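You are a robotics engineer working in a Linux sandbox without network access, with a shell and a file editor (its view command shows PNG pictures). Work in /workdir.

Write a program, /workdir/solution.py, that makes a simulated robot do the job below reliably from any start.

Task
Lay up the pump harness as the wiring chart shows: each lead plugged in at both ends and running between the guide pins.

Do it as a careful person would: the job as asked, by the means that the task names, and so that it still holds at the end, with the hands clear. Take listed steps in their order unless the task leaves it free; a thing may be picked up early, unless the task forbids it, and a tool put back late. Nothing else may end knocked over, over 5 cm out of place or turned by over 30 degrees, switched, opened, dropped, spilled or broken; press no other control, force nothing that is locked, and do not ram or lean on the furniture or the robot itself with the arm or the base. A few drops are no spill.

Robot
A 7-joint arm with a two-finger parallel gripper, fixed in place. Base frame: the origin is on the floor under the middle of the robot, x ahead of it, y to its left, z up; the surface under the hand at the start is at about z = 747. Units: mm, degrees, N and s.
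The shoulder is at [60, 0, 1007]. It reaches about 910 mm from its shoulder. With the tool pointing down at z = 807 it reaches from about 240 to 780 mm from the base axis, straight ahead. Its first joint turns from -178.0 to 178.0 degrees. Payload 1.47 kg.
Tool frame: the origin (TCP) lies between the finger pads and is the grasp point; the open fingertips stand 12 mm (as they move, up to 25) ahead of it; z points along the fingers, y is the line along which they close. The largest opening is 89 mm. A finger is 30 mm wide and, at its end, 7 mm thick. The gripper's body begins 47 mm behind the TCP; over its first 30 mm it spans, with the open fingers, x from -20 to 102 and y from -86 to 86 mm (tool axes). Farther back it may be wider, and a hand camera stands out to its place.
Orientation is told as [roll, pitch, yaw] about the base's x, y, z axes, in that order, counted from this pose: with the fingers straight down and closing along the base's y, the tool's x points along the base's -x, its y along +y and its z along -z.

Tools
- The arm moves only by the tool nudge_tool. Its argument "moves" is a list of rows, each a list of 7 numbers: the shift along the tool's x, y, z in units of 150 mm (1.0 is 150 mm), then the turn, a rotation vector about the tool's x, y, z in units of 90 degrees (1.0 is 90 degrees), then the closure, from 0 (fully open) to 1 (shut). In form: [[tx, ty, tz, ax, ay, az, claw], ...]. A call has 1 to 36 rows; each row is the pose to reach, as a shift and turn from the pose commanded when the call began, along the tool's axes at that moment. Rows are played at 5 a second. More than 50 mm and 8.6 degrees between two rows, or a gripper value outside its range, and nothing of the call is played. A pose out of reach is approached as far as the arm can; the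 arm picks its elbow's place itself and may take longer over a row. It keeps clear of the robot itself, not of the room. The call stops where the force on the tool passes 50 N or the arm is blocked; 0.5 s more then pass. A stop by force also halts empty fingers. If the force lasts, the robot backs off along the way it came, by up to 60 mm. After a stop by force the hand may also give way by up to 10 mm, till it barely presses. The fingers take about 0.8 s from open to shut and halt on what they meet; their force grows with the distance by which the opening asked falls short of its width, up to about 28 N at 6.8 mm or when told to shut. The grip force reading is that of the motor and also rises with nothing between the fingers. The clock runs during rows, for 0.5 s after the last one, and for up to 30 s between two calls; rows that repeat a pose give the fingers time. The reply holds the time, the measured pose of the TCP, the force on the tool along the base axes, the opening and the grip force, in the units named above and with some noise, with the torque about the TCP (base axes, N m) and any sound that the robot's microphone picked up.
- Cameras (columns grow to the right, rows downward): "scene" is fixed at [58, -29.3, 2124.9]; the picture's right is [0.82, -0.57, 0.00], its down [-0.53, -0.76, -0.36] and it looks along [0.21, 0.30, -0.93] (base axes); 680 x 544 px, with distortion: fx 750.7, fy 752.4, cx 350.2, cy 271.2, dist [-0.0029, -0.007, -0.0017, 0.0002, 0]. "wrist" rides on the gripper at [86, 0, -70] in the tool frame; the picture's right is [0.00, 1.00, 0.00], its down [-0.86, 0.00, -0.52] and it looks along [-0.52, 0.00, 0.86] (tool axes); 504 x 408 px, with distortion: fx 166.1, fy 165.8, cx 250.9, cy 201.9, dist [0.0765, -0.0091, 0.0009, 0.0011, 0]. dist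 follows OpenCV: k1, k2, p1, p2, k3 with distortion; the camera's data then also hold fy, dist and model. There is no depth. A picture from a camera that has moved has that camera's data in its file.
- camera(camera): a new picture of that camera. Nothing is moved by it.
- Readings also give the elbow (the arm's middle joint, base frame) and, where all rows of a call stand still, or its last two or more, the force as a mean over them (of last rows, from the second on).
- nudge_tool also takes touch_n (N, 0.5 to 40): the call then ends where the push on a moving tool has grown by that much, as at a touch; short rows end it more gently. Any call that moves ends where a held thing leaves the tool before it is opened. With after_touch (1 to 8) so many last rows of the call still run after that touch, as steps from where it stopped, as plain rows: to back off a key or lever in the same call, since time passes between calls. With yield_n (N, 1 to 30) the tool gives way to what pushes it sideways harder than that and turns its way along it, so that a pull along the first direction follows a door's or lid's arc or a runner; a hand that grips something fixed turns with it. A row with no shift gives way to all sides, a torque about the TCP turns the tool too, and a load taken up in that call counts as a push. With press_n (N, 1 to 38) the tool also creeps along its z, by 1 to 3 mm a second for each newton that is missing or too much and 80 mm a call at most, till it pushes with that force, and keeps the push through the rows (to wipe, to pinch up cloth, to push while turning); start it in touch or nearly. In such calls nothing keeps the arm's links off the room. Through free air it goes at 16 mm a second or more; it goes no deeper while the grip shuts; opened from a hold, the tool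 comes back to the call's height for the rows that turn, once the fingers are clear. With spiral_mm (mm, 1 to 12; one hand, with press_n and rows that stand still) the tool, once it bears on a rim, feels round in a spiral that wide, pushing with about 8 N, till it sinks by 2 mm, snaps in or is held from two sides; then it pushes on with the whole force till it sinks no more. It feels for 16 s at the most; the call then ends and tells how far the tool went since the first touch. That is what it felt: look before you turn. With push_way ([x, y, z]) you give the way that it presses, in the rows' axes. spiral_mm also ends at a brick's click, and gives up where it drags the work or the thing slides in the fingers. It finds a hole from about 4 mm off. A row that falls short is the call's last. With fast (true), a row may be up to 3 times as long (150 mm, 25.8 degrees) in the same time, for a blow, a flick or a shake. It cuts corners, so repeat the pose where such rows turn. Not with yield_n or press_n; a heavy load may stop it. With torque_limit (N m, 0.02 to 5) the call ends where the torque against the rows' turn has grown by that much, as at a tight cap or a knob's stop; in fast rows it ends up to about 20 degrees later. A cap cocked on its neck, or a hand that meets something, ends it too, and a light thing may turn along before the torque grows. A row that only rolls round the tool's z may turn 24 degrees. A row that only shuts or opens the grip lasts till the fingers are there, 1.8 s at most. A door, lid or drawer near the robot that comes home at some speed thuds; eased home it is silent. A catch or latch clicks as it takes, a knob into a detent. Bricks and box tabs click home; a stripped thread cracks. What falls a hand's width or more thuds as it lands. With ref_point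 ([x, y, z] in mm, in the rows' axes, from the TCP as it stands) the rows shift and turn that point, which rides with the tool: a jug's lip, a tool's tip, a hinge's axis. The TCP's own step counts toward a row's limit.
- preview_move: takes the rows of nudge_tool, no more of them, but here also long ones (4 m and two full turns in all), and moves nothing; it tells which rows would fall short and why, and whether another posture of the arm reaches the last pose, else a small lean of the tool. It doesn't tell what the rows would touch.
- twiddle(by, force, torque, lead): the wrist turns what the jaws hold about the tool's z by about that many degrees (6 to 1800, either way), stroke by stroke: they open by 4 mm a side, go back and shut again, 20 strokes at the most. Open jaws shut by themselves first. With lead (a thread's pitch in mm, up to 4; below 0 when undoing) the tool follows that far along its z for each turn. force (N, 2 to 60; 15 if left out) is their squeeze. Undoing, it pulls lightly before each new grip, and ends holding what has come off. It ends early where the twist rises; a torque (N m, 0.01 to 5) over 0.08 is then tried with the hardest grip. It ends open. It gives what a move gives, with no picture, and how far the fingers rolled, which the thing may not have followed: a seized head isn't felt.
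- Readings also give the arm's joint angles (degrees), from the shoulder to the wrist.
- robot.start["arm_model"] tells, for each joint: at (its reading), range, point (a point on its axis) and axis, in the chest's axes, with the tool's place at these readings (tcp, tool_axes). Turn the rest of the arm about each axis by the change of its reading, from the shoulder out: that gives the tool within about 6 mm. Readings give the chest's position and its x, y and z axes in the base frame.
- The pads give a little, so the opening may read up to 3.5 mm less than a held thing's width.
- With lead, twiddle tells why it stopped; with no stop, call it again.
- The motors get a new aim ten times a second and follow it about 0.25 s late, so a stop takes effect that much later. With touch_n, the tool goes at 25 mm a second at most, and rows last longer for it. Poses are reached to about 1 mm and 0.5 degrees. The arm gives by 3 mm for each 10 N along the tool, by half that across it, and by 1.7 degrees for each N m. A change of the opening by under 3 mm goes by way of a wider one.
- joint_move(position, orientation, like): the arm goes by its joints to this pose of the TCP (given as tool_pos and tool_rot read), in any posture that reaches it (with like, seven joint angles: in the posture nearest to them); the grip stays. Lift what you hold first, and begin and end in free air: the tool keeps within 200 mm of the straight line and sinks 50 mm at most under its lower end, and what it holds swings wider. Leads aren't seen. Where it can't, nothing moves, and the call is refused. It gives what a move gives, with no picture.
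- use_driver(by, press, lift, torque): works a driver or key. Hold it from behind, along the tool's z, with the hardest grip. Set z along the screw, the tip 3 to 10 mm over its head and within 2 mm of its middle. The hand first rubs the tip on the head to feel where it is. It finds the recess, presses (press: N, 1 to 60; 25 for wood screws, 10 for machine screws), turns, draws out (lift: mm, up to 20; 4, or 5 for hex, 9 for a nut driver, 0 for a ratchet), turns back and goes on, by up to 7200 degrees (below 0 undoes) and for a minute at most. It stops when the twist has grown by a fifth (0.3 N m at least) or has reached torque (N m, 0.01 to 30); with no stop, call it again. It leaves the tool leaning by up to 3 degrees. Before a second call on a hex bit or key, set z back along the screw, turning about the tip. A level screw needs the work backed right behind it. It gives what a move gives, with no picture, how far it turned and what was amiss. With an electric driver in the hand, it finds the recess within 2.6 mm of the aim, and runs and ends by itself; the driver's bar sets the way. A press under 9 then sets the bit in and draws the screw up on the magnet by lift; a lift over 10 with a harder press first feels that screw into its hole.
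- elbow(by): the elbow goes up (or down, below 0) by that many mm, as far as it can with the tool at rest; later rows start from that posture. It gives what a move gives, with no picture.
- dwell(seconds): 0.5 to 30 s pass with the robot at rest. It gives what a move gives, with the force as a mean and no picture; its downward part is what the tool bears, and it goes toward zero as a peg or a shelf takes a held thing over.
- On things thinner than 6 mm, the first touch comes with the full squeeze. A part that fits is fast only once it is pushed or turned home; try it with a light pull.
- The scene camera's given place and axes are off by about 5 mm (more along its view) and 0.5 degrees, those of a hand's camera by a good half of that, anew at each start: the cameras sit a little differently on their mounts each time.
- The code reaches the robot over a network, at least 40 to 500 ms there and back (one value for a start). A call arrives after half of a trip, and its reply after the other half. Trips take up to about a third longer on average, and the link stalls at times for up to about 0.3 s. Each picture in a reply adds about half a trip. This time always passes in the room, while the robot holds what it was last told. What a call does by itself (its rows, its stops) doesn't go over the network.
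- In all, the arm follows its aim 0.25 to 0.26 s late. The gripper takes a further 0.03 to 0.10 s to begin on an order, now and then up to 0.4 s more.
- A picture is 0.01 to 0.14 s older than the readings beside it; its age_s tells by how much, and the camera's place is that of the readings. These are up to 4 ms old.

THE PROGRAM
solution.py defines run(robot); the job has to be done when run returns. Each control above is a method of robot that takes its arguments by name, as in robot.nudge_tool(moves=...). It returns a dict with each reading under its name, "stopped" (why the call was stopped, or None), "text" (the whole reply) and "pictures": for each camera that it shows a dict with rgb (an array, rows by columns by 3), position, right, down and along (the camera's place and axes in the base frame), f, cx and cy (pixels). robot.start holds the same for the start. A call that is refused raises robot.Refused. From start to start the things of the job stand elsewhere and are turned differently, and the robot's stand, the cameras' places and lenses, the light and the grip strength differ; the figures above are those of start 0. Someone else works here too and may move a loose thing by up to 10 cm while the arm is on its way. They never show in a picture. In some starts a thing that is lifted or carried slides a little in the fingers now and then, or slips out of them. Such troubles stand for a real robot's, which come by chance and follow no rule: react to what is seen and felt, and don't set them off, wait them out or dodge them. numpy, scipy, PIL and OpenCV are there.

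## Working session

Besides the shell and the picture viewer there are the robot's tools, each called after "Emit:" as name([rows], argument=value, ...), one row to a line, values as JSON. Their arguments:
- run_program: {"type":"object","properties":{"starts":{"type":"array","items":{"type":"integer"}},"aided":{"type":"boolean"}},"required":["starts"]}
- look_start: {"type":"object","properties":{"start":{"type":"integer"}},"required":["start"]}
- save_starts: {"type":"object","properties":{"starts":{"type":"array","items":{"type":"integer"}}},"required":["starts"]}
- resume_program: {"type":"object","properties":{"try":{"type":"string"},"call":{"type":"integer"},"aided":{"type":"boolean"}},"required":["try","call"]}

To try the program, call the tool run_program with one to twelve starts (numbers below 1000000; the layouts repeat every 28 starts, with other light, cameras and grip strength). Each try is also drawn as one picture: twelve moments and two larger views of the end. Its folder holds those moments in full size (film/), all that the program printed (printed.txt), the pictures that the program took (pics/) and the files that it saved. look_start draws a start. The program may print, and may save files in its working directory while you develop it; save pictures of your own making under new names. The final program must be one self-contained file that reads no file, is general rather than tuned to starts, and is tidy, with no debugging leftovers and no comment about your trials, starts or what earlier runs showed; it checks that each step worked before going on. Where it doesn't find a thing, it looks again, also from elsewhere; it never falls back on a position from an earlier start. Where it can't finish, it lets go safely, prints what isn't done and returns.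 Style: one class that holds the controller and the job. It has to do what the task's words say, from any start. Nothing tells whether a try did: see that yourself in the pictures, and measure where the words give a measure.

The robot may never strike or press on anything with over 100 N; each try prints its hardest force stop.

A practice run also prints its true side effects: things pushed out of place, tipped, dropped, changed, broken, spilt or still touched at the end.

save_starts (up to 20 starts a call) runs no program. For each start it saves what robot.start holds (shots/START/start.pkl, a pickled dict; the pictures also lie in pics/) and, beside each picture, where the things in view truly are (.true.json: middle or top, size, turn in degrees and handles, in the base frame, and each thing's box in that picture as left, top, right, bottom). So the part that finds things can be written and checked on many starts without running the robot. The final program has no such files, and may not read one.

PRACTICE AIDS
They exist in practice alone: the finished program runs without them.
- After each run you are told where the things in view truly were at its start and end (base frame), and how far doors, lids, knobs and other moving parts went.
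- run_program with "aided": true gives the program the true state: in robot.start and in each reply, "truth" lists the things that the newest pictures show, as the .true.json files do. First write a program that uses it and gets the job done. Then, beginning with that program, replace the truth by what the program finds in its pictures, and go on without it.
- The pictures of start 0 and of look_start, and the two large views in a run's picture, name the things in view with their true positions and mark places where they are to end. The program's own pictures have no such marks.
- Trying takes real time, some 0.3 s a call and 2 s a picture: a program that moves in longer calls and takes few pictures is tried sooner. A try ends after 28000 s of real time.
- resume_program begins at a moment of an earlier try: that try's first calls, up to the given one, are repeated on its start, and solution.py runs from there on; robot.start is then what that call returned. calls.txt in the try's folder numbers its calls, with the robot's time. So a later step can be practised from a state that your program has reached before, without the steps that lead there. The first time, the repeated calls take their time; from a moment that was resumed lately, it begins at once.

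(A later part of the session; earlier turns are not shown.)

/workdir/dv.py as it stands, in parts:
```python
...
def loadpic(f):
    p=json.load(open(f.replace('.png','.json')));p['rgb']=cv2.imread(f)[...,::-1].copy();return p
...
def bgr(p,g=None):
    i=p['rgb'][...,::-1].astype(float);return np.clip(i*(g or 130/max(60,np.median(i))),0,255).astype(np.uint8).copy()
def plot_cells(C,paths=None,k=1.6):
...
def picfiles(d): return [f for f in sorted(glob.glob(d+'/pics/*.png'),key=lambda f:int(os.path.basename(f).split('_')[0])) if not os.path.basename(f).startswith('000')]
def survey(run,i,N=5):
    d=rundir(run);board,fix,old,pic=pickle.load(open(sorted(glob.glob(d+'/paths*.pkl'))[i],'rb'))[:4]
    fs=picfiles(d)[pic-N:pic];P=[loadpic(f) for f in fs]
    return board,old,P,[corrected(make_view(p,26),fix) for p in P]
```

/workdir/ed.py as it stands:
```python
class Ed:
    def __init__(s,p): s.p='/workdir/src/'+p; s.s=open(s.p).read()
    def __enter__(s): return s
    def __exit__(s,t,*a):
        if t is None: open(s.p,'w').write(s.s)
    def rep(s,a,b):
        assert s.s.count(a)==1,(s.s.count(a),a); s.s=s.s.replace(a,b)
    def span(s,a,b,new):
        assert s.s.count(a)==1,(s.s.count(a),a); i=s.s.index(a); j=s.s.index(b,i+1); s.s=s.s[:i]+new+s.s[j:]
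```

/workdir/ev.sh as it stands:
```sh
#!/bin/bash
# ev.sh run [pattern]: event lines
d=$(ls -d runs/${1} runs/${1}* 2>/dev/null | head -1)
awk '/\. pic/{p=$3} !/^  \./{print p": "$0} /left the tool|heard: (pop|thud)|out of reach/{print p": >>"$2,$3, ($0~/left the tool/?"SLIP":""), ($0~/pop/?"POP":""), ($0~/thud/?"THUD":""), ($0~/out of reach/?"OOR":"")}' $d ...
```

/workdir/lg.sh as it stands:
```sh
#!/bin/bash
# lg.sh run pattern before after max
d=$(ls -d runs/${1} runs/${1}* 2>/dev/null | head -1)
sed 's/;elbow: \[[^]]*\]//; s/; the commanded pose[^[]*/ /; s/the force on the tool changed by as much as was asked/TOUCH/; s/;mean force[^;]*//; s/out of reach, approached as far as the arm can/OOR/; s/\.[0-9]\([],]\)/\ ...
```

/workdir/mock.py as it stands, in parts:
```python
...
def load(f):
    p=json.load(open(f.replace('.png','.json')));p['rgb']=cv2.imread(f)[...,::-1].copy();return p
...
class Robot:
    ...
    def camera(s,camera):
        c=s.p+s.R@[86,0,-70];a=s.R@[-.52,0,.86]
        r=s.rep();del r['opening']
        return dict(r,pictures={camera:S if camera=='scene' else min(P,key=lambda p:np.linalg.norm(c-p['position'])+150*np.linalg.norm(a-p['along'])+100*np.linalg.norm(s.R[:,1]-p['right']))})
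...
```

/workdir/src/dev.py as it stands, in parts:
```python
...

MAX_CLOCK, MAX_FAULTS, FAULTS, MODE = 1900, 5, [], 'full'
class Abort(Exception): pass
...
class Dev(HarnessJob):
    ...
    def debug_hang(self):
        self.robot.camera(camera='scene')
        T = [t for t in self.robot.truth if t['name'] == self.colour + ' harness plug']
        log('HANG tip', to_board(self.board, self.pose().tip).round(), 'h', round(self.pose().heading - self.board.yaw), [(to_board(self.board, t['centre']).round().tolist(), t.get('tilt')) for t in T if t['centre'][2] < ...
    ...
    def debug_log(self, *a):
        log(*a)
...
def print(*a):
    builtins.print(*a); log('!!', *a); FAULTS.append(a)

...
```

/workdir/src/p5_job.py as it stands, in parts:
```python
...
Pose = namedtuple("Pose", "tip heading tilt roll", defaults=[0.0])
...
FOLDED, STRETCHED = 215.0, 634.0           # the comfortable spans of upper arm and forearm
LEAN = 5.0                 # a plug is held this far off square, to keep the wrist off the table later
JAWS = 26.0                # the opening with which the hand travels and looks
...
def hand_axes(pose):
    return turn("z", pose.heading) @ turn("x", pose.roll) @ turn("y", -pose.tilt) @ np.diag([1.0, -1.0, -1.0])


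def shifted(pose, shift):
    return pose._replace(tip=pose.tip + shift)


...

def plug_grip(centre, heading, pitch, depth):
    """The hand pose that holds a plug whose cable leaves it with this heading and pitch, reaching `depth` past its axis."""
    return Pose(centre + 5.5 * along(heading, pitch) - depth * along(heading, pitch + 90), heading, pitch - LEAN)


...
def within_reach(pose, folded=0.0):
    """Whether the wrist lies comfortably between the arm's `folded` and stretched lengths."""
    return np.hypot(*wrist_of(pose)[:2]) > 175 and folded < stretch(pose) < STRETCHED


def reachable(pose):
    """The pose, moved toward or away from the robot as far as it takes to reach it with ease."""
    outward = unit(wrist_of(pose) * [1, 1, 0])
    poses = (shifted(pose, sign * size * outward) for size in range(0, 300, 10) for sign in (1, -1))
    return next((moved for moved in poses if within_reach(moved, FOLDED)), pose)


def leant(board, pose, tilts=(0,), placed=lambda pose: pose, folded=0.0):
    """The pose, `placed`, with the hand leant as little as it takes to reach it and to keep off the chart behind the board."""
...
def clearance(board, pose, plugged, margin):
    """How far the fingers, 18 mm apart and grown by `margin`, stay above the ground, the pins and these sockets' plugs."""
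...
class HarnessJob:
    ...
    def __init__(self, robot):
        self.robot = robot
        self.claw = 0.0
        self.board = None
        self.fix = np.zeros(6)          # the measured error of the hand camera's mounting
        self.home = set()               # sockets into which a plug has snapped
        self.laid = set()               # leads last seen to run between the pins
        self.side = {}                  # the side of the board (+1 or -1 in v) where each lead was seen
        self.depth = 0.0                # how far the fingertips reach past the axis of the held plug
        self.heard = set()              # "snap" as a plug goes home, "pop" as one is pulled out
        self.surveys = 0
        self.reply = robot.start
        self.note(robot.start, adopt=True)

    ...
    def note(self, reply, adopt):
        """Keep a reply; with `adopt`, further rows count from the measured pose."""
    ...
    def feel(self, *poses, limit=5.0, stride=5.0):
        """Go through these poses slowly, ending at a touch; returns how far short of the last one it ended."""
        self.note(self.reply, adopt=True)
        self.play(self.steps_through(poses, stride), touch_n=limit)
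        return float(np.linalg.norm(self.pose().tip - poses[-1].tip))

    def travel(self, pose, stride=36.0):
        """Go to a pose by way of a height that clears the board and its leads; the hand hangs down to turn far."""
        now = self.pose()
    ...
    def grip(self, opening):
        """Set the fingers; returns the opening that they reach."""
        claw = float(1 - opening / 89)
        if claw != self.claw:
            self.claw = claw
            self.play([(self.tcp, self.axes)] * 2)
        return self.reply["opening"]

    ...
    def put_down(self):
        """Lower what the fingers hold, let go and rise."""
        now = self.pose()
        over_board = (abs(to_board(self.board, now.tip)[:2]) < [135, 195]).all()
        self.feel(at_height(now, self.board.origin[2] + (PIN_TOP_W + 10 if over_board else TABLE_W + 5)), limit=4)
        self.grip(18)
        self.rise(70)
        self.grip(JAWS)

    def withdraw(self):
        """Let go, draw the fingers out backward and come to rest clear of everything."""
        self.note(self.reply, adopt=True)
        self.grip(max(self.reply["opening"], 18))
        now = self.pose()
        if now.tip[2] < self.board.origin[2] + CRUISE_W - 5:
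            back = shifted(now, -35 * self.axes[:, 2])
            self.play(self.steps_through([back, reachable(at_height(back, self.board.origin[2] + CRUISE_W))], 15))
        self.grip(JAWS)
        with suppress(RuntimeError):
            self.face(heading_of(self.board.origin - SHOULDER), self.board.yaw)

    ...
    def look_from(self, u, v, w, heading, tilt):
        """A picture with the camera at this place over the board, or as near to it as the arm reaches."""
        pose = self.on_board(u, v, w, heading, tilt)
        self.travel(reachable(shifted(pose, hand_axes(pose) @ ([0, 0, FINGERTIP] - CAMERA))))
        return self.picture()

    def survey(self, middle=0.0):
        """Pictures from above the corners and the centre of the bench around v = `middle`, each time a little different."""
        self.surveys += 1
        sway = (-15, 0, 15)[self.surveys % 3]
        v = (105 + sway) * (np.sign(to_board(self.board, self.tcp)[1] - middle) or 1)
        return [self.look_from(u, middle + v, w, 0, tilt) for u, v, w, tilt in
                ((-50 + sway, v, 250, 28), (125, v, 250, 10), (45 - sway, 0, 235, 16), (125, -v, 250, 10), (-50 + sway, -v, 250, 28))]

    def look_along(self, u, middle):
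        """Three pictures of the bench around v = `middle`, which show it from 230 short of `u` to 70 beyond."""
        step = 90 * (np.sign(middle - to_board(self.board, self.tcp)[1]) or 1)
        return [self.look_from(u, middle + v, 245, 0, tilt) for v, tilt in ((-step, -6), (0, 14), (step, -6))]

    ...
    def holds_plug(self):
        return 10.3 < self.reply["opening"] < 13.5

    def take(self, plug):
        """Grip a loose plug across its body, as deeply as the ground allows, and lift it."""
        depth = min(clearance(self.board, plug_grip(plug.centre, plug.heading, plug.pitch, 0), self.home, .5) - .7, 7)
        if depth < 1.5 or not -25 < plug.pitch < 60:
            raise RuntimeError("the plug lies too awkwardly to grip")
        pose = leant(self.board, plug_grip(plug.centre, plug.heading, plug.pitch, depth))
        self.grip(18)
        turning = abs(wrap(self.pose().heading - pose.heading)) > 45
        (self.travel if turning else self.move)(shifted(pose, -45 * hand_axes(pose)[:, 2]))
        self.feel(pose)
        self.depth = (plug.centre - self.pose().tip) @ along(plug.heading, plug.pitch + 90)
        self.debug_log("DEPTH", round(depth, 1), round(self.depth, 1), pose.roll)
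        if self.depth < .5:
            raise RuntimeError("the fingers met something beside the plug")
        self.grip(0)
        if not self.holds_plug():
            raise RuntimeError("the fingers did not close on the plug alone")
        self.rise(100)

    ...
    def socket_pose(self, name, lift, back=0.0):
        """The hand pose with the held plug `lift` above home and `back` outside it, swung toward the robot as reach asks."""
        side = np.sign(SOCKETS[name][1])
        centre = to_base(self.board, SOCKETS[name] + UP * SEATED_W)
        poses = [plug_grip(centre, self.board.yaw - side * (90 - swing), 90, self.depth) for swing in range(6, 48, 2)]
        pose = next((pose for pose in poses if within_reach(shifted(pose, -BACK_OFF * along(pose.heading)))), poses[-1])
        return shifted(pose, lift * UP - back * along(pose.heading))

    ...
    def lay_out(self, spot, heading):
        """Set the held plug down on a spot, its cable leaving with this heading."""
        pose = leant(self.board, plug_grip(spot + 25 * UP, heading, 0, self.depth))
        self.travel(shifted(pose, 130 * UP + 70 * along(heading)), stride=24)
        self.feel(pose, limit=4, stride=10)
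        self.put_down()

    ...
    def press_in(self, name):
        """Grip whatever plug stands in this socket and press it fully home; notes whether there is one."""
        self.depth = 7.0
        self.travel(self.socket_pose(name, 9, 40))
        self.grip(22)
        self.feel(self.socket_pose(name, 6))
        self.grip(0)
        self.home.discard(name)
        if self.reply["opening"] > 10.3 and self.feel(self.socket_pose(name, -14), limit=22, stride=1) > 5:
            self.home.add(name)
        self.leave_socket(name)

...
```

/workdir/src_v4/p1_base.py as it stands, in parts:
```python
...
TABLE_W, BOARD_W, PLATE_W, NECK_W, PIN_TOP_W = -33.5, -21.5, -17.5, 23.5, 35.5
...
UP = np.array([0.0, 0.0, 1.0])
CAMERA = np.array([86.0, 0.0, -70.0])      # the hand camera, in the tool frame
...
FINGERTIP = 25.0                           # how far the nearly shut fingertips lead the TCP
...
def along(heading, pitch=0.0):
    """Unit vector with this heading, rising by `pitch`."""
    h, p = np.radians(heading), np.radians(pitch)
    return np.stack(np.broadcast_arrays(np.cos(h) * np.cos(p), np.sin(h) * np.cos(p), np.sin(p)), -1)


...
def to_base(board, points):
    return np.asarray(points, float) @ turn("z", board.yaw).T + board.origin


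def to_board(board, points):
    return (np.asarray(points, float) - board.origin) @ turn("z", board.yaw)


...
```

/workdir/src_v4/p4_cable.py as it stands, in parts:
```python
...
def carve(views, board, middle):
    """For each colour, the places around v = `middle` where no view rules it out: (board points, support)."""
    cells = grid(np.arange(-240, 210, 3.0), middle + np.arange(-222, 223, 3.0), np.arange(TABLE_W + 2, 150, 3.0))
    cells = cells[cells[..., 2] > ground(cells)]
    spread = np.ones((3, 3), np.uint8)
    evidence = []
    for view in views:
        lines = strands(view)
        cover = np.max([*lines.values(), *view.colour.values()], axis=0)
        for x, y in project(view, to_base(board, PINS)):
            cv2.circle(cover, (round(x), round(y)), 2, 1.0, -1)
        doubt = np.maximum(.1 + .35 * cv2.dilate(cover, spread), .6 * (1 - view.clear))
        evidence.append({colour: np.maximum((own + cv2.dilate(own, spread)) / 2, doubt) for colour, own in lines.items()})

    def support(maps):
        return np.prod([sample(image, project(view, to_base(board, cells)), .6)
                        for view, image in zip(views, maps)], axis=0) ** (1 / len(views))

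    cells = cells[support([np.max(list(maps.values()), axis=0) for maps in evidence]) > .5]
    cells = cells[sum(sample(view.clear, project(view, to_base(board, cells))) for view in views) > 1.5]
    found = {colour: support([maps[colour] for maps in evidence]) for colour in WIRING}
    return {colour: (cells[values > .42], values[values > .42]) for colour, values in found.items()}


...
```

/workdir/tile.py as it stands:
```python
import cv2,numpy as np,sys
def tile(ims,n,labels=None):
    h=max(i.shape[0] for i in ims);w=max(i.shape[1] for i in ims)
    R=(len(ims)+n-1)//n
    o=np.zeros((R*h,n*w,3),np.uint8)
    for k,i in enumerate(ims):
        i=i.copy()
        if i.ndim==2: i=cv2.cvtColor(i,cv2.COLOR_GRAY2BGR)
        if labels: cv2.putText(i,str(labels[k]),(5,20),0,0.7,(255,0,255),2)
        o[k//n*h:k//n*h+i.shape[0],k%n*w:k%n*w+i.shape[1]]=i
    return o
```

```bash
cd /workdir && for r in 19 10; do echo "== $r"; W=135 ./ev.sh 024_start$r | grep -v -E 'SPOT|DEPTH|LAY ' | awk '$2=="HANG"{h++; if(h%5!=0) next} $2=="PLUG"{sub(/PLUG /,"");sub(/fit /,"")} {print}' ; done
```

```text
== 19
13: LEAD black
16: black 0.77 at [-189 134 -28] h 12 p 14
19: black 0.87 at [-187 91 -28] h 1 p 0
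24: HANG tip [ 0 -131 135] h 84 [([-74.0 234.0 -28.0] 90)]
27: black 0.65 at [-75 206 -27] h -38 p 29
30: black 0.83 at [-71 204 -23] h -44 p 23
35: PATHS bla:440 x[[-99 71]] u72
35: GRASP 440 208 [-99.2 0.3 71.8 0.7] h 46 t 20 r 0.0 cost 11.2
35: !! the fingers did not close on the cable alone
40: PATHS bla:446 x[[-103 70]] u56
40: GRASP 446 292 [-97.4 -47.6 24.7 0.8] h -32 t 0 r 0.0 cost 10.0
46: PATHS bla:436 x[[-92 63]] u68
46: GRASP 436 192 [-87.7 8 72.5 0.7] h 65 t 20 r 0.0 cost 11.8
46: !! the fingers did not close on the cable alone
51: PATHS bla:422 x[[-94 62]] u36
51: GRASP 422 262 [-76 -29.7 29.2 0.8] h -41 t -6 r 0.0 cost 10.5
57: PATHS bla:458 x[[-123 6]] u0
63: LEAD blue
66: blue 0.83 at [-155 -196 -28] h -3 p 4
69: blue 0.94 at [-154 -153 -28] h -2 p 0
74: HANG tip [ 38 131 135] h -84 [([5.0 -230.0 -27.0] 89)]
77: blue 0.88 at [ 6 -229 -26] h 96 p 13
80: blue 0.94 at [ 6 -230 -28] h 99 p 0
85: PATHS blu:458 x[[-57 62]] u0 | bla:424 x[[-102 38]] u46
85: GRASP 458 200 [-68.7 -11.5 64.2 0.7] h 53 t -2 r 0.0 cost 7.1
91: PATHS blu:460 x[[-6 4]] u0 | bla:456 x[[-117 13]] u26
91: GRASP 456 212 [-117.2 -5.2 13.4 0.7] h -86 t 7 r 0.0 cost 8.7
91: !! the fingers did not close on the cable alone
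96: PATHS blu:458 x[[-6 5]] u0 | bla:464 x[[-121 7]] u0
96: GRASP 464 286 [-71.6 -22.4 30 0.8] h -40 t -9 r 0.0 cost 9.1
102: PATHS blu:458 x[[-8 16]] u0 | bla:458 x[[-116 5]] u48
102: GRASP 458 198 [-115.7 -1.9 5.5 0.7] h -76 t 6 r 0.0 cost 10.0
108: PATHS blu:456 x[[-7 -2]] u4 | bla:472 x[[-9 -1]] u0
114: LEAD red
117: red 0.87 at [-98 337 -26] h 13 p -2
120: red 0.98 at [-88 300 -28] h 11 p 0
125: HANG tip [ -38 -131 135] h 84 [([60.0 233.0 -24.0] 72)]
128: red 0.97 at [ 56 233 -22] h -97 p 27
131: red 0.96 at [ 56 233 -22] h -98 p 26
136: PATHS red:452 x[[115 0]] u0 | blu:462 x[[-6 1]] u0 | bla:468 x[[-9 0]] u0
136: GRASP 452 252 [104.1 -54.6 -11.2 1 ] h 36 t -1 r -12.0 cost 5.4
142: PATHS red:458 x[[-36 6]] u0 | blu:462 x[[-13 -8]] u0 | bla:468 x[[-81 -17] [-27 5] [-23 4]] u0
142: GRASP 468 204 [-78.4 -3.1 -16.6 0.6] h -46 t 1 r 0.0 cost 13.0
148: PATHS red:458 x[[-20 -9]] u0 | blu:462 x[[-4 -5]] u18 | bla:464 x[[-6 20]] u0
148: GRASP 458 308 [ -4 -13.2 55.6 1 ] h 59 t -20 r 0.0 cost 10.8
154: PATHS red:452 x[[-37 -15]] u0 | blu:468 x[[-7 3]] u10 | bla:468 x[[-7 0]] u0
154: GRASP 452 152 [12.4 44.8 8.4 1 ] h 18 t 20 r 0.0 cost 12.1
160: PATHS red:458 x[[-24 -13]] u0 | blu:458 x[[-15 -11]] u0 | bla:468 x[[-9 -5]] u0
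166: LEAD yellow
169: yellow 0.82 at [-136 -380 -27] h 24 p 2
172: yellow 0.99 at [-137 -380 -28] h 24 p 0
177: HANG tip [ 0 131 135] h -84 [([-48.0 -246.0 -23.0] 66)]
180: yellow 0.68 at [ -46 -241 -23] h 69 p 21
183: yellow 0.96 at [ -46 -241 -20] h 65 p 30
188: PATHS red:462 x[[-23 -13]] u0 | blu:466 x[[-11 -18]] u14 | yel:440 x[[67 9]] u0 | bla:476 x[[-8 -1]] u0
188: GRASP 462 310 [ 6.6 -22.2 54.1 1 ] h -107 t 20 r 0.0 cost 12.9
194: PATHS red:422 x[[-26 -12]] u0 | blu:470 x[[-6 -2]] u4 | yel:442 x[[65 -1]] u0 | bla:470 x[[-6 -2]] u0
194: GRASP 442 188 [ 68.7 -10.1 -8.1 1 ] h -77 t -20 r 0.0 cost 4.5
200: PATHS red:420 x[[-22 -8]] u0 | blu:466 x[[-3 -10]] u0 | yel:454 x[[7 -3]] u0 | bla:466 x[[-6 -6]] u0
200: GRASP 420 286 [ -2.7 -42.4 23.5 0.9] h -103 t 20 r 0.0 cost 43.2
200: !! the fingers did not close on the cable alone
205: PATHS red:422 x[[-24 -11]] u0 | blu:466 x[[-5 -11]] u0 | yel:458 x[[7 -4]] u0 | bla:470 x[[-6 -6]] u0
205: GRASP 422 272 [ -4.7 -29.8 8.1 0.8] h -85 t 20 r 0.0 cost 57.2
211: PATHS red:414 x[[-25 -10]] u0 | blu:472 x[[-4 -2]] u20 | yel:448 x[[39 -12]] u0 | bla:458 x[[-4 -2]] u0
211: LEAD green
214: green 0.87 at [-19 467 -29] h 5 p 4
217: green 0.95 at [-14 422 -28] h 6 p 0
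222: HANG tip [ 38 -131 135] h 84 [([-61.0 225.0 -24.0] 72)]
225: green 0.73 at [-47 219 -23] h -40 p 19
228: green 0.92 at [-47 219 -23] h -41 p 21
233: PATHS red:422 x[[-25 -9]] u0 | blu:466 x[[-9 -9]] u0 | yel:452 x[[39 -13]] u0 | gre:450 x[[108 5]] u0 | bla:462 x[[-5 -2]] u0
233: GRASP 422 266 [ -7.7 -24.8 18.6 0.7] h -103 t 20 r 0.0 cost 28.0
233: !! the fingers did not close on the cable alone
238: PATHS red:416 x[[-24 -9]] u0 | blu:470 x[[-6 -7]] u0 | yel:454 x[[39 -13]] u0 | gre:448 x[[108 4]] u0 | bla:466 x[[-6 -4]] u0
238: GRASP 454 166 [36.3 27.5 9.3 1 ] h -71 t -20 r 0.0 cost 11.3
244: PATHS red:414 x[[-23 -11]] u0 | blu:460 x[[-6 -13]] u16 | yel:454 x[[8 -8]] u0 | gre:456 x[[108 5]] u0 | bla:464 x[[-6 -6]] u0
244: GRASP 456 250 [117.1 22.4 -5.5 1 ] h -95 t 16 r 0.0 cost 3.2
== 10
13: LEAD black
16: black 0.69 at [-178 204 -28] h -12 p 1
19: black 0.92 at [-188 162 -28] h -15 p 0
24: HANG tip [ 0 -131 135] h 84 [([-95.0 202.0 -25.0] 76)]
27: black 0.64 at [-96 201 -24] h -95 p 6
30: black 0.92 at [-96 201 -24] h -90 p 17
35: PATHS bla:416 x[[-84 89]] u62
35: GRASP 416 196 [-87.8 -4.9 84.3 0.7] h 49 t 20 r 0.0 cost 10.9
35: !! the fingers did not close on the cable alone
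40: PATHS bla:422 x[[-111 58]] u56
40: GRASP 422 272 [-99.2 -51.7 40.7 0.8] h -26 t 1 r 0.0 cost 7.6
46: PATHS bla:402 x[[-81 90]] u66
46: GRASP 402 246 [-78.7 -38.5 60.3 0.8] h -37 t -10 r 0.0 cost 11.9
52: PATHS bla:396 x[[-96 66]] u54
52: GRASP 396 240 [-78.6 -35.2 63.2 0.8] h -38 t -8 r 0.0 cost 7.7
58: PATHS bla:430 x[[-126 34]] u24
64: LEAD blue
67: blue 0.97 at [ -48 -261 -27] h -23 p -6
70: blue 0.96 at [ -22 -215 -28] h -26 p 0
75: HANG tip [ 38 131 135] h -84 [([61.0 -246.0 -25.0] 76)]
78: blue 0.94 at [ 56 -223 -25] h 91 p 19
81: blue 0.93 at [ 56 -223 -25] h 91 p 13
86: PATHS blu:448 x[[153 -29]] u0 | bla:388 x[[-82 82]] u62
86: GRASP 448 170 [132.5 41.4 -5.4 1 ] h -33 t 10 r 16.0 cost 9.5
92: PATHS blu:450 x[[62 -7]] u0 | bla:392 x[[-104 55]] u56
92: GRASP 392 238 [-75.8 -33.3 63.9 0.8] h -39 t -6 r 0.0 cost 7.4
98: PATHS blu:450 x[[62 -6]] u0 | bla:434 x[[-125 37]] u18
98: GRASP 450 258 [62.8 -1 -5.4 1 ] h -62 t 20 r 0.0 cost 6.7
104: PATHS blu:446 x[[14 1]] u8 | bla:384 x[[-83 82]] u58
104: GRASP 384 242 [-65.6 -39.4 64 0.8] h -43 t -8 r 0.0 cost 5.7
110: PATHS blu:456 x[[10 -1]] u2 | bla:468 x[[-75 -5] [-27 28] [-8 14]] u0
116: LEAD red
119: red 0.99 at [-58 345 -26] h 10 p -3
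122: red 0.98 at [-40 288 -28] h 9 p 0
127: HANG tip [ -38 -131 135] h 84 [([13.0 262.0 -25.0] 77)]
130: red 0.94 at [ 8 251 -23] h -51 p 20
133: red 0.97 at [ 8 251 -23] h -52 p 22
138: PATHS red:450 x[[74 -15]] u0 | blu:454 x[[10 -5]] u2 | bla:468 x[[-76 -5] [-27 28] [-8 14]] u0
138: GRASP 450 236 [ 77.9 7.3 -16.4 1 ] h 62 t 0 r 0.0 cost 6.2
144: PATHS red:460 x[[8 -11]] u0 | blu:444 x[[16 13]] u0 | bla:466 x[[-77 -16] [-27 10] [-9 -3]] u0
144: GRASP 444 254 [ 33.5 -27.8 1.1 1 ] h -25 t 20 r 0.0 cost 9.8
144: !! the fingers did not close on the cable alone
149: PATHS red:458 x[[8 -10]] u0 | blu:460 x[[10 -1]] u4 | bla:474 x[[-76 -15] [-27 10] [-9 -3]] u0
155: LEAD yellow
158: yellow 0.99 at [ -30 -313 -26] h 23 p -2
161: yellow 0.99 at [ -30 -314 -28] h 23 p 0
166: HANG tip [ 0 131 135] h -84 [([-92.0 -214.0 -26.0] 81)]
169: yellow 0.79 at [ -84 -221 -25] h 53 p 4
172: yellow 0.98 at [ -84 -222 -28] h 56 p 0
177: PATHS red:458 x[[8 -11]] u0 | blu:454 x[[12 -4]] u10 | yel:402 x[[-104 90]] u100 | bla:476 x[[-76 -15] [-28 10] [-10 -3]] u0
177: GRASP 402 140 [-90.5 52.6 52.6 0.8] h 35 t -3 r 0.0 cost 10.3
183: PATHS red:464 x[[9 -8]] u0 | blu:452 x[[10 -1]] u4 | yel:426 x[[-98 75]] u96 | bla:468 x[[-75 -11] [-27 10] [-8 -1]] u0
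183: GRASP 426 244 [-93 -11.7 91.1 0.7] h -53 t 20 r 0.0 cost 11.9
183: !! the fingers did not close on the cable alone
188: PATHS red:460 x[[8 -10]] u0 | blu:452 x[[10 -1]] u4 | yel:414 x[[-108 73]] u74 | bla:466 x[[-76 -15] [-27 10] [-10 -3]] u0
188: GRASP 414 154 [-71.9 28 38.7 0.8] h 45 t -9 r 0.0 cost 7.2
194: PATHS red:464 x[[7 -11]] u0 | blu:452 x[[10 -2]] u8 | yel:412 x[[-113 62]] u50 | bla:474 x[[-76 -14] [-27 10] [-9 -3]] u0
194: GRASP 412 162 [-68 19.3 37.3 0.9] h 49 t -14 r 0.0 cost 8.0
200: PATHS red:466 x[[7 -13]] u0 | blu:446 x[[10 -1]] u4 | yel:402 x[[-100 61]] u74 | bla:470 x[[-77 -16] [-27 10] [-9 -3]] u0
200: LEAD green
203: green 0.82 at [ 6 222 -25] h -65 p 17
206: green 0.90 at [ 6 222 -23] h -61 p 23
209: green 0.87 at [ 6 223 -22] h -62 p 24
209: >>728 1172s SLIP 
209: !! green: the arm was stopped (stopped in row 3: the held thing left the tool; the commanded pose is now the measured one)
209: >>green: the SLIP 
213: green 0.85 at [ 6 222 -21] h -65 p 17
216: green 0.93 at [ 5 222 -24] h -63 p 22
219: green 0.91 at [ 25 223 -24] h -73 p 19
224: HANG tip [ 39 -128 135] h 84 [([-46.0 195.0 -27.0] 87)]
227: green 0.82 at [-22 199 -24] h -26 p 22
230: green 0.94 at [-22 199 -23] h -28 p 21
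235: PATHS red:460 x[[8 -10]] u0 | blu:454 x[[10 -2]] u4 | yel:420 x[[-110 62]] u54 | gre:460 x[[115 61]] u0 | bla:472 x[[-74 -10] [-28
235: GRASP 420 158 [-60 25.5 37.5 0.8] h 59 t -5 r 0.0 cost 8.8
241: PATHS red:460 x[[8 -10]] u0 | blu:458 x[[10 -1]] u6 | yel:436 x[[-123 48]] u28 | gre:458 x[[116 62]] u0 | bla:468 x[[-77 -17] [-27
241: GRASP 458 252 [130.6 27.6 62.3 1 ] h -102 t -1 r 0.0 cost 1.5
247: PATHS red:474 x[[10 -16]] u0 | blu:444 x[[12 -1]] u18 | yel:424 x[[-110 58]] u66 | gre:450 x[[9 -10]] u0 | bla:468 x[[-74 -15] [-2
247: GRASP 424 160 [-59.1 23.2 37.1 0.8] h 57 t -6 r 0.0 cost 12.3
253: PATHS red:468 x[[8 -12]] u0 | blu:454 x[[9 -18]] u8 | yel:432 x[[-113 54]] u54 | gre:452 x[[3 -2]] u8 | bla:472 x[[-74 -15] [-24 1
253: GRASP 432 160 [-57 26.6 35.4 0.8] h 62 t -8 r 0.0 cost 7.5
259: PATHS red:464 x[[9 -8]] u0 | blu:452 x[[9 -5]] u4 | yel:442 x[[-124 44]] u18 | gre:464 x[[5 2]] u2 | bla:474 x[[-75 -15] [-26 12] 
264: PATHS red:464 x[[9 -10]] u0 | blu:450 x[[9 -2]] u4 | yel:434 x[[-110 55]] u76 | gre:448 x[[3 3]] u0 | bla:468 x[[-75 -14] [-26 11]
264: GRASP 434 158 [-55.8 25.1 33.9 0.8] h 61 t -4 r 0.0 cost 10.0
```

```bash
cd /workdir && W=170 ./lg.sh 024_start19 'GRASP 452 252' 0 14 1; W=170 ./lg.sh 024_start19 'GRASP 458 308' 0 12 1;  W=170 ./lg.sh 024_start10 'GRASP 448 170' 0 12 1; cat > t19.py <<'E'
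from dv import *
import sys
out=[]
for a in sys.argv[2:]:
    board,fix,paths,pic=pickle.load(open('/workdir/runs/%s/paths%03d.pkl'%(sys.argv[1],int(a)),'rb'))[:4]
    im=plot_cells({},{c:p[:,:3] for c,p in paths.items() if p is not None},k=.9)[:, :];cv2.putText(im,a,(5,15),0,.5,(255,255,255));out.append(im[30:380,20:410])
while len(out)%3: out.append(out[0]*0)
cv2.imwrite('v/a.png',np.vstack([np.hstack(out[i:i+3]) for i in range(0,len(out),3)]))
E
python3 t19.py 024_start19 136 142 148 154 160 188
```

```text
GRASP 452 252 [104.1 -54.6 -11.2   1. ] h 36 t -1 r -12.0 cost 5.4
  . 469 898s 14  P: [524 -42 821];F: [0 -0 0];op: 26.1 [15 9 -18 135 -14 30 -27]
  . 470 900s 2  P: [524 -42 821];F: [-1 -0 -0];op: 18.0 [15 9 -18 135 -14 30 -27]
  . 471 902s 9 {'touch_n': 5.0} P: [525 -49 781];F: [0 1 0];op: 18.0;stopped in row 9: TOUCH [14 16 -17 135 -12 23 -28]
  . 472 904s 2  P: [525 -49 781];F: [-0 0 -0];op: 2.9 [14 16 -17 135 -12 23 -28]
  . 473 912s 19 {'touch_n': 4} P: [424 -20 848];F: [-0 0 -0];op: 2.9 [15 -9 -18 148 -5 41 -90]
  . 474 916s 13 {'touch_n': 4} P: [425 -22 787];F: [-0 0 1];op: 2.9 [15 1 -18 150 1 28 -94]
  . 475 917s 2 {'touch_n': 4} P: [433 -21 786];F: [-1 -0 0];op: 2.9 [15 3 -18 149 1 29 -94]
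  . 477 919s 2  P: [433 -21 786];F: [-2 -0 0];op: 14.0 [15 3 -18 149 1 29 -94]
  . 478 921s 6  P: [433 -22 857];F: [-0 -0 -0];op: 14.0 [14 -9 -18 146 -4 43 -90]
  . 479 922s 2  P: [433 -22 857];F: [0 0 0];op: 25.8 [14 -9 -18 146 -4 43 -90]
  . 480 925s 11  P: [419 -86 948];F: [1 -0 0];op: 25.8 [3 -25 -22 145 4 52 -65]
  . 481 928s 10  P: [402 -144 922];F: [-0 0 -0];op: 25.8 [-10 -33 -19 163 7 23 -34]
  . 483 931s 7  P: [479 -90 940];F: [0 0 -0];op: 25.8 [-9 -12 -4 138 2 45 -14]
  . 485 934s 6  P: [422 0 917];F: [-0 0 -0];op: 25.8 [-4 -29 5 158 4 35 -3]
GRASP 458 308 [ -4.  -13.2  55.6   1. ] h 59 t -20 r 0.0 cost 10.8
  . 514 991s 9  P: [423 -55 947];F: [0 0 0];op: 25.7 [7 -18 -14 138 -6 61 -40]
  . 515 994s 8  P: [432 7 884];F: [0 0 0];op: 25.7 [14 -2 -4 133 -17 64 -40]
  . 516 995s 2  P: [432 7 885];F: [0 -0 0];op: 17.6 [14 -2 -4 133 -17 64 -40]
  . 517 998s 9 {'touch_n': 5.0} P: [426 -7 845];F: [-0 -0 -0];op: 17.6 [12 0 -5 138 -19 56 -39]
  . 518 1000s 2  P: [426 -6 845];F: [0 -0 0];op: 3.5 [12 0 -5 138 -19 56 -39]
  . 519 1002s 9 {'touch_n': 4} P: [425 -36 849];F: [0 -0 -0];op: 3.5 [11 -9 -17 148 -4 41 -93]
  . 520 1006s 13 {'touch_n': 4} P: [426 -35 788];F: [1 -0 1];op: 3.5 [12 2 -17 150 1 28 -96]
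  . 521 1007s 2 {'touch_n': 4} P: [416 -35 785];F: [1 -1 3];op: 3.5 [11 0 -17 152 0 28 -96]
  . 523 1009s 2  P: [417 -35 785];F: [0 0 1];op: 14.1 [11 0 -17 152 0 28 -96]
  . 524 1011s 6  P: [416 -34 856];F: [-0 0 -0];op: 14.1 [10 -12 -16 149 -5 42 -92]
  . 525 1013s 2  P: [416 -34 856];F: [0 0 0];op: 26.0 [10 -12 -16 149 -5 42 -92]
  . 526 1016s 11  P: [403 -96 946];F: [-0 0 -1];op: 26.0 [-1 -27 -20 147 4 52 -67]
GRASP 448 170 [132.5  41.4  -5.4   1. ] h -33 t 10 r 16.0 cost 9.5
  . 297 483s 13  P: [537 33 823];F: [0 -0 -0];op: 26.1 [-11 8 14 141 19 15 20]
  . 298 484s 2  P: [537 33 823];F: [-0 -0 -0];op: 18.3 [-11 8 14 141 19 15 20]
  . 299 486s 8 {'touch_n': 5.0} P: [550 37 785];F: [-0 -0 0];op: 18.3 [-10 16 14 139 19 8 19]
  . 300 488s 2  P: [550 38 785];F: [0 -0 -0];op: 2.8 [-10 16 14 139 19 8 19]
  . 301 496s 21 {'touch_n': 4} P: [425 35 850];F: [-0 0 -0];op: 2.8 [-6 -9 11 148 3 41 93]
  . 302 499s 13 {'touch_n': 4} P: [423 36 785];F: [1 -0 0];op: 2.8 [-6 2 12 150 -1 28 96]
  . 303 500s 2 {'touch_n': 4} P: [433 36 786];F: [-0 -0 0];op: 2.8 [-6 3 11 148 -1 29 96]
  . 305 501s 2  P: [433 36 786];F: [-0 -0 -0];op: 13.8 [-6 3 11 148 -1 29 96]
  . 306 503s 6  P: [433 36 856];F: [0 0 -0];op: 13.8 [-6 -8 11 146 2 42 94]
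  . 307 504s 2  P: [433 36 856];F: [-0 0 -0];op: 26.0 [-6 -8 11 146 2 42 94]
  . 308 507s 11  P: [416 97 948];F: [0 -0 -0];op: 26.0 [4 -24 16 145 -8 52 69]
  . 309 510s 10  P: [398 149 921];F: [-0 0 0];op: 26.0 [16 -32 13 163 -15 24 41]
```

View /workdir/v/a.png

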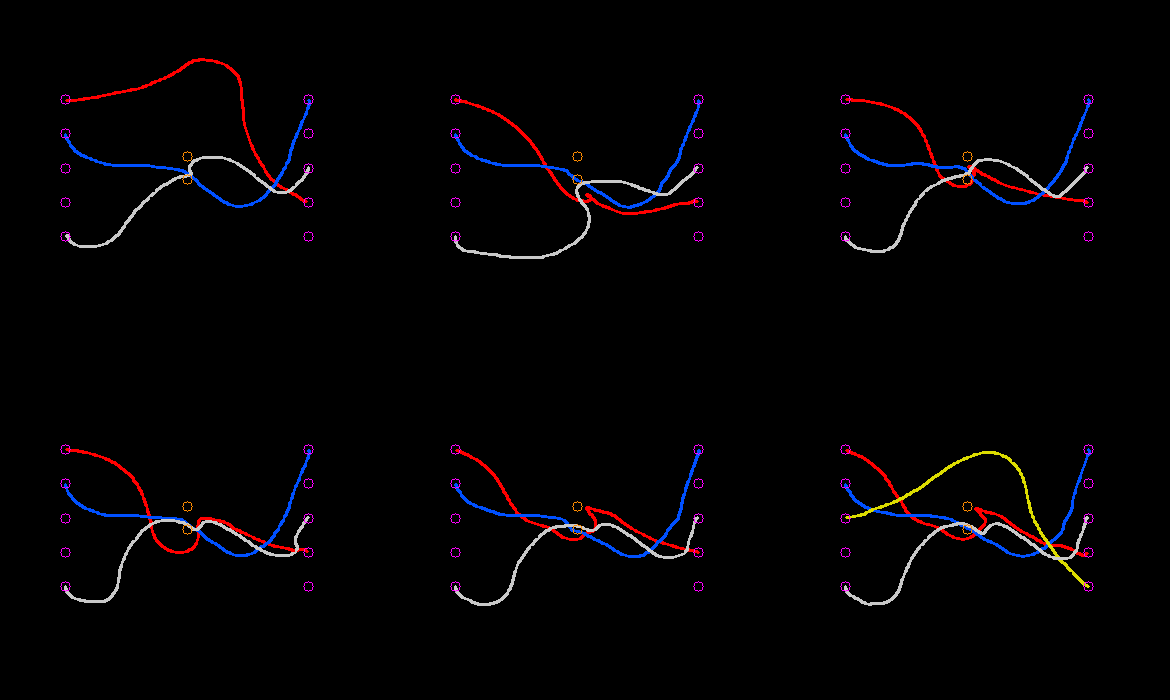

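```bash
cd /workdir && cp -r runs/024_start{1,4,16} data/ && for r in 16 4 1; do echo == $r; W=170 ./ev.sh 024_start$r 'PATHS|GRASP|LEAD' | sed 's/ u[0-9]\b//g; s/PATHS //; s/ x\[/[/g; s/\]\]/]/g; s/\[\[/[/g; s/ | / /g'; done
```

```text
== 16
13: LEAD black
35: bla:456[68 -7]
35: GRASP 456 234 [ 57.7 35.4 -16.6 0.9] h -63 t 0 r 0.0 cost 6.7
41: bla:462[9 -9]
47: LEAD blue
69: blu:450[158 -29] bla:462[10 -9] u10
69: GRASP 450 194 [150.2 34.8 -14.3 1 ] h -42 t 10 r 28.0 cost 6.0
75: blu:454[9 -2] bla:462[9 -10]
81: LEAD yellow
103: blu:458[10 -14] yel:450[72 49] bla:468[9 -13]
103: GRASP 450 192 [ 86.2 -19.7 48.8 1 ] h -60 t 2 r 0.0 cost 1.6
109: blu:460[15 18] yel:444[8 -2] bla:472[8 -14]
109: GRASP 460 152 [37.3 36.7 42.6 0.8] h 23 t 20 r 0.0 cost 22.1
115: blu:446[6 -16] yel:446[8 -7] bla:472[2 -14]
118: LEAD green
141: blu:436[9 -11] u12 yel:456[7 -10] gre:456[-4 0] bla:462[-8 -9]
141: LEAD red
170: red:458[-75 62] blu:448[9 -10] u24 yel:450[7 -7] gre:462[-3 -1] bla:458[-8 -10]
170: GRASP 458 218 [-77.4 53.6 42.9 0.8] h 50 t 1 r 0.0 cost 7.0
176: red:460[-31 35] blu:446[7 -1] u14 yel:446[9 -10] gre:448[-36 45] [-58 48] [-80 35] bla:460[-8 -10]
176: GRASP 448 194 [-62 2.1 48.5 0.9] h 333 t 1 r 0.0 cost 6.6
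182: red:454[-51 82] blu:448[-2 26] yel:456[5 31] gre:452[-11 42] bla:464[-8 -10]
182: GRASP 456 288 [ -7.1 -44.7 67 0.9] h 57 t -20 r 0.0 cost 37.2
187: red:454[-45 68] blu:436[-1 27] yel:450[4 30] gre:430[-10 42] bla:472[-9 -13]
187: GRASP 454 230 [-67.1 39.1 63.9 0.8] h -91 t -1 r 0.0 cost 4.4
193: red:462[-8 -1] blu:448[9 -4] yel:472[9 -6] gre:406[-2 -1] bla:460[-5 -7]
198: red:462[-8 -1] blu:446[9 -8] yel:458[9 -6] gre:416[-2 0] bla:462[-5 -9]
== 4
13: LEAD black
35: bla:450[65 4]
35: GRASP 450 220 [ 60.6 41 -16.3 1 ] h -50 t 0 r 0.0 cost 3.3
41: bla:462[8 -8]
47: LEAD blue
69: blu:448[153 -28] bla:464[8 -9]
69: GRASP 448 194 [144.6 31.7 -10.6 1 ] h -37 t 10 r 26.0 cost 6.0
75: blu:452[8 -4] bla:454[8 -5]
81: LEAD red
103: red:456[83 1] blu:454[9 -7] bla:458[8 -5]
103: GRASP 456 216 [83.7 -3.9 0.5 1 ] h -82 t -2 r 0.0 cost 2.3
109: red:458[6 -2] blu:452[12 -4] bla:468[7 -11]
115: LEAD yellow
137: red:462[5 -2] blu:456[12 -4] yel:450[68 58] bla:470[6 -10]
137: GRASP 450 192 [ 75.9 -18.3 51.8 1 ] h -75 t -20 r 0.0 cost 3.2
143: red:464[11 -5] blu:456[11 -17] yel:454[0 -1] bla:458[7 -8]
143: LEAD green
165: red:470[10 -7] blu:450[11 -8] u18 yel:464[2 -4] gre:452[109 45] bla:468[6 -15]
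165: GRASP 452 248 [122.9 26.3 39.4 1 ] h -97 t 4 r 0.0 cost 1.6
171: red:466[3 -2] blu:452[9 -11] yel:452[-7 3] gre:450[9 -4] bla:474[8 -7]
176: red:470[-1 -7] blu:460[7 -16] yel:452[-6 4] gre:456[7 -10] bla:472[8 -5]
== 1
13: LEAD blue
35: blu:450[167 9]
35: GRASP 450 240 [167.5 13.1 9.5 1 ] h -88 t -5 r 18.0 cost 2.2
41: blu:450[10 -11] u12
47: LEAD black
69: blu:456[7 -2] bla:None
75: LEAD yellow
97: blu:454[13 -13] yel:452[72 12] bla:454[-166 -4] u86
97: GRASP 452 194 [72.3 -9.6 6.2 1 ] h -92 t -20 r 0.0 cost 4.3
103: blu:450[11 -8] u34 yel:454[6 -7] bla:452[-166 -3] u40
103: GRASP 452 286 [-121.9 -44.9 28.1 0.8] h -25 t 3 r 0.0 cost 10.7
109: blu:452[10 -11] yel:452[3 -13] bla:404[-113 63] u62
109: GRASP 404 252 [-87.8 -44.6 56.6 0.7] h -41 t -8 r 0.0 cost 6.7
115: blu:452[9 -5] yel:456[3 -13] bla:470[-69 -5] [-34 31] [-8 14]
118: LEAD red
144: GRASP 462 30 [ 23.8 188 -8.3 1 ] h 58 t -12 r 0.0 cost 3.3
159: GRASP 464 122 [-25.2 121.4 20.9 0.9] h 44 t -20 r 0.0 cost 6.5
170: red:460[-75 48] blu:456[7 -4] yel:432[4 -9] bla:462[-69 -9] [-33 29] [-7 14]
170: GRASP 460 258 [-88.9 18.7 34.3 0.8] h -75 t 20 r 0.0 cost 8.6
176: red:476[7 -17] blu:452[10 -7] u10 yel:434[3 -9] bla:470[-70 -14] [-29 14] [-9 -2]
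176: LEAD green
198: red:466[2 -17] blu:454[12 -11] u14 yel:430[3 -8] gre:456[110 38] bla:464[-70 -12] [-29 14] [-9 -5]
198: GRASP 456 250 [128.4 25.6 35.4 1 ] h 74 t 5 r 0.0 cost 1.9
204: red:460[-3 -10] blu:452[9 -5] u38 yel:434[3 -6] gre:456[8 -10] bla:470[-73 3] [-21 22] [-9 2]
209: red:462[-3 -5] blu:452[10 -5] u40 yel:432[3 -8] gre:456[9 -5] bla:470[-73 3] [-21 23] [-10 2]
```

```bash
cd /workdir && cat > sh.py <<'E'
"""sh.py run cols scale pic[:x,y,w,h] ..."""
from dv import *
import sys
d='/workdir/runs/'+sys.argv[1];fs=picfiles(d);cols=int(sys.argv[2]);k=float(sys.argv[3]);out=[];box=None
for a in sys.argv[4:]:
    n,*b=a.split(':');p=loadpic(fs[int(n)-1]);im=bgr(p)
    if b: box=list(map(int,b[0].split(',')))
    if box: im=im[box[1]:box[1]+box[3],box[0]:box[0]+box[2]]
    im=cv2.resize(im,None,fx=k,fy=k,interpolation=cv2.INTER_CUBIC if k>1 else cv2.INTER_AREA)
    if out: im=cv2.resize(im,out[0].shape[1::-1])
    cv2.putText(im,n,(3,14),0,.5,(255,0,255),2);out.append(im)
while len(out)%cols: out.append(out[0]*0)
cv2.imwrite('v/a.png',np.vstack([np.hstack(out[i:i+cols]) for i in range(0,len(out),cols)]))
E
python3 sh.py 024_start16 3 1.2 168:100,50,304,240 171 174 177 180 188
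```

```text
(no output)
```

View /workdir/v/a.png

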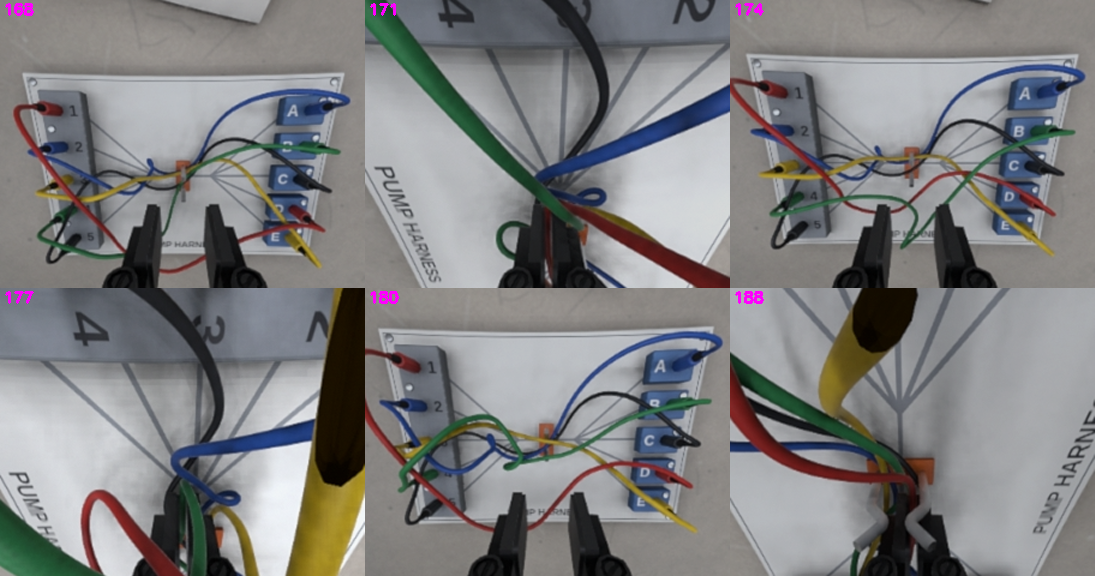

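```bash
cd /workdir && python3 - <<'E'
from ed import Ed
with Ed('p4_cable.py') as e:
    e.rep('''    cells = cells[support([np.max(list(maps.values()), axis=0) for maps in evidence]) > .5]
''','''    anything = [np.max(list(maps.values()), axis=0) for maps in evidence]
    cells = np.vstack([part[support(part, anything) > .5] for part in np.array_split(cells, 20)])
''')
    e.rep("def support(maps):","def support(cells, maps):")
    e.rep("support([maps[colour] for maps in evidence])","support(cells, [maps[colour] for maps in evidence])")
with Ed('p5_job.py') as e:
    e.span("    def survey(self","    def look_along",'''    def survey(self, middle=0.0):
        """Pictures from all round the bench at v = `middle`, each time a little different."""
        self.surveys += 1
        sway = (-15, 0, 15)[self.surveys % 3]
        side = np.sign(to_board(self.board, self.tcp)[1] - middle) or 1
        half = [(-150, 70 - sway, 230, -90, 18), (-50 + sway, 105 + sway, 250, 0, 20), (125, 105 + sway, 250, 0, 10)]
        stations = half + [(45 - sway, 0, 235, 0, 12)] + [(u, -v, w, -heading, tilt) for u, v, w, heading, tilt in half[::-1]]
        return [self.look_from(u, middle + side * v, w, side * heading, tilt) for u, v, w, heading, tilt in stations]

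''')
    e.rep('''def plug_grip(centre, heading, pitch, depth):''','''def plug_grip(centre, heading, pitch, depth, lean=LEAN):''')
    e.rep("heading, pitch - LEAN)","heading, pitch - lean)")
    e.rep("# a plug is held this far off square","# a plug is held at least this far off square")
    e.rep('''        self.heard = set() ''','''        self.lean = LEAN                # how far off square the held plug is
        self.heard = set() ''')
    e.span('''        depth = min(clearance(''','''        self.grip(18)
        turning''','''        pose = leant(self.board, plug_grip(plug.centre, plug.heading, plug.pitch, 0), np.arange(-30, 1, 5.0))
        depth = min(clearance(self.board, pose._replace(roll=0.0), self.home, .5) - .7, 7)
        if depth < 1.5 or not -25 < plug.pitch < 60 or not within_reach(pose):
            raise RuntimeError("the plug lies too awkwardly to grip")
        pose = shifted(pose, -depth * along(plug.heading, plug.pitch + 90))
        self.lean = plug.pitch - pose.tilt
''')
    e.rep("self.move)(shifted(pose, -45 * hand_axes(pose)[:, 2]))","self.move)(shifted(pose, -35 * hand_axes(pose)[:, 2]))")
    e.rep("90, self.depth) for swing in range(6, 48, 2)]","90, self.depth, self.lean)\n                 for swing in range(6, 48, 2)]")
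    e.rep("plug_grip(spot + 25 * UP, heading, 0, self.depth))","plug_grip(spot + 25 * UP, heading, 0, self.depth, self.lean))")
    e.rep("        self.depth = 7.0\n","        self.depth, self.lean = 7.0, LEAN\n")
    e.rep('''        self.note(self.reply, adopt=True)
        self.grip(max(self.reply["opening"], 18))
''','''        self.note(self.reply, adopt=True)
        if self.holds_plug() and self.pose().tip[2] > self.board.origin[2] + PIN_TOP_W + 20:
            with suppress(RuntimeError):
                self.put_down()
        self.grip(max(self.reply["opening"], 18))
''')
    e.rep('''"""Let go, draw the fingers out backward and come to rest clear of everything."""''','''"""Set down what is held, draw the fingers out backward and come to rest clear of everything."""''')
    e.rep('''self.debug_log("DEPTH", round(depth, 1), round(self.depth, 1), pose.roll)''','''self.debug_log("DEPTH", round(depth, 1), round(self.depth, 1), pose.roll, round(self.lean))''')
with Ed('dev.py') as e:
    e.rep("        self.robot.camera(camera='scene')\n","        if MODE != 'hang': return\n        self.robot.camera(camera='scene')\n")
    e.rep("MAX_CLOCK, MAX_FAULTS, FAULTS, MODE = 1900, 5,","MAX_CLOCK, MAX_FAULTS, FAULTS, MODE = 2200, 7,")
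E
sed -i 's/def survey(run,i,N=5)/def survey(run,i,N=7)/' dv.py; ./bd.sh; cat > t20.py <<'E'
import glob
for f in sorted(glob.glob('/workdir/src/p[1-5]*.py')): exec(compile(open(f).read(),f,'exec'))
for o,yaw in (([425,0],0),([425,100],0),([475,-50],0),([335,477],45),([371,371],45),([424,424],45)):
    b=SimpleNamespace(origin=np.array([*o,773.5]),yaw=yaw);out=[]
    for side in (1,-1):
      for u,v,w,h,t in [(-150,70,230,-90,18),(-50,105,250,0,20),(125,105,250,0,10),(45,0,235,0,12),(-25,390,245,0,-6),(-25,210,245,0,-6),(65,310,245,0,-6),(-25,30,245,0,-6)]:
        p=Pose(to_base(b,[u,side*v,w]),yaw+side*h,t,0.);p=shifted(p,hand_axes(p)@([0,0,FINGERTIP]-CAMERA));q=reachable(p)
        out.append('%d'%np.linalg.norm(q.tip-p.tip))
      out.append('|')
    print(o,' '.join(out))
E
python3 t20.py; timeout 300 python3 mock.py 024_start4 2>&1 | tail -3; grep -A12 Traceback /tmp/mock/log.txt | tail -8
```

```text
[425, 0] 0 49 0 0 0 0 0 0 | 0 49 0 0 0 0 0 0 |
[425, 100] 0 0 0 0 0 0 0 0 | 0 79 0 0 0 0 0 0 |
[475, -50] 0 19 0 0 0 0 0 0 | 0 0 0 0 0 0 0 0 |
[335, 477] 0 0 0 0 19 0 30 0 | 0 0 0 0 0 0 0 0 |
[371, 371] 0 0 0 0 0 0 0 0 | 0 0 0 0 0 0 0 0 |
[424, 424] 0 0 0 0 0 0 0 0 | 0 0 0 0 0 0 0 0 |
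ABORT
time 2200.700000000005
```

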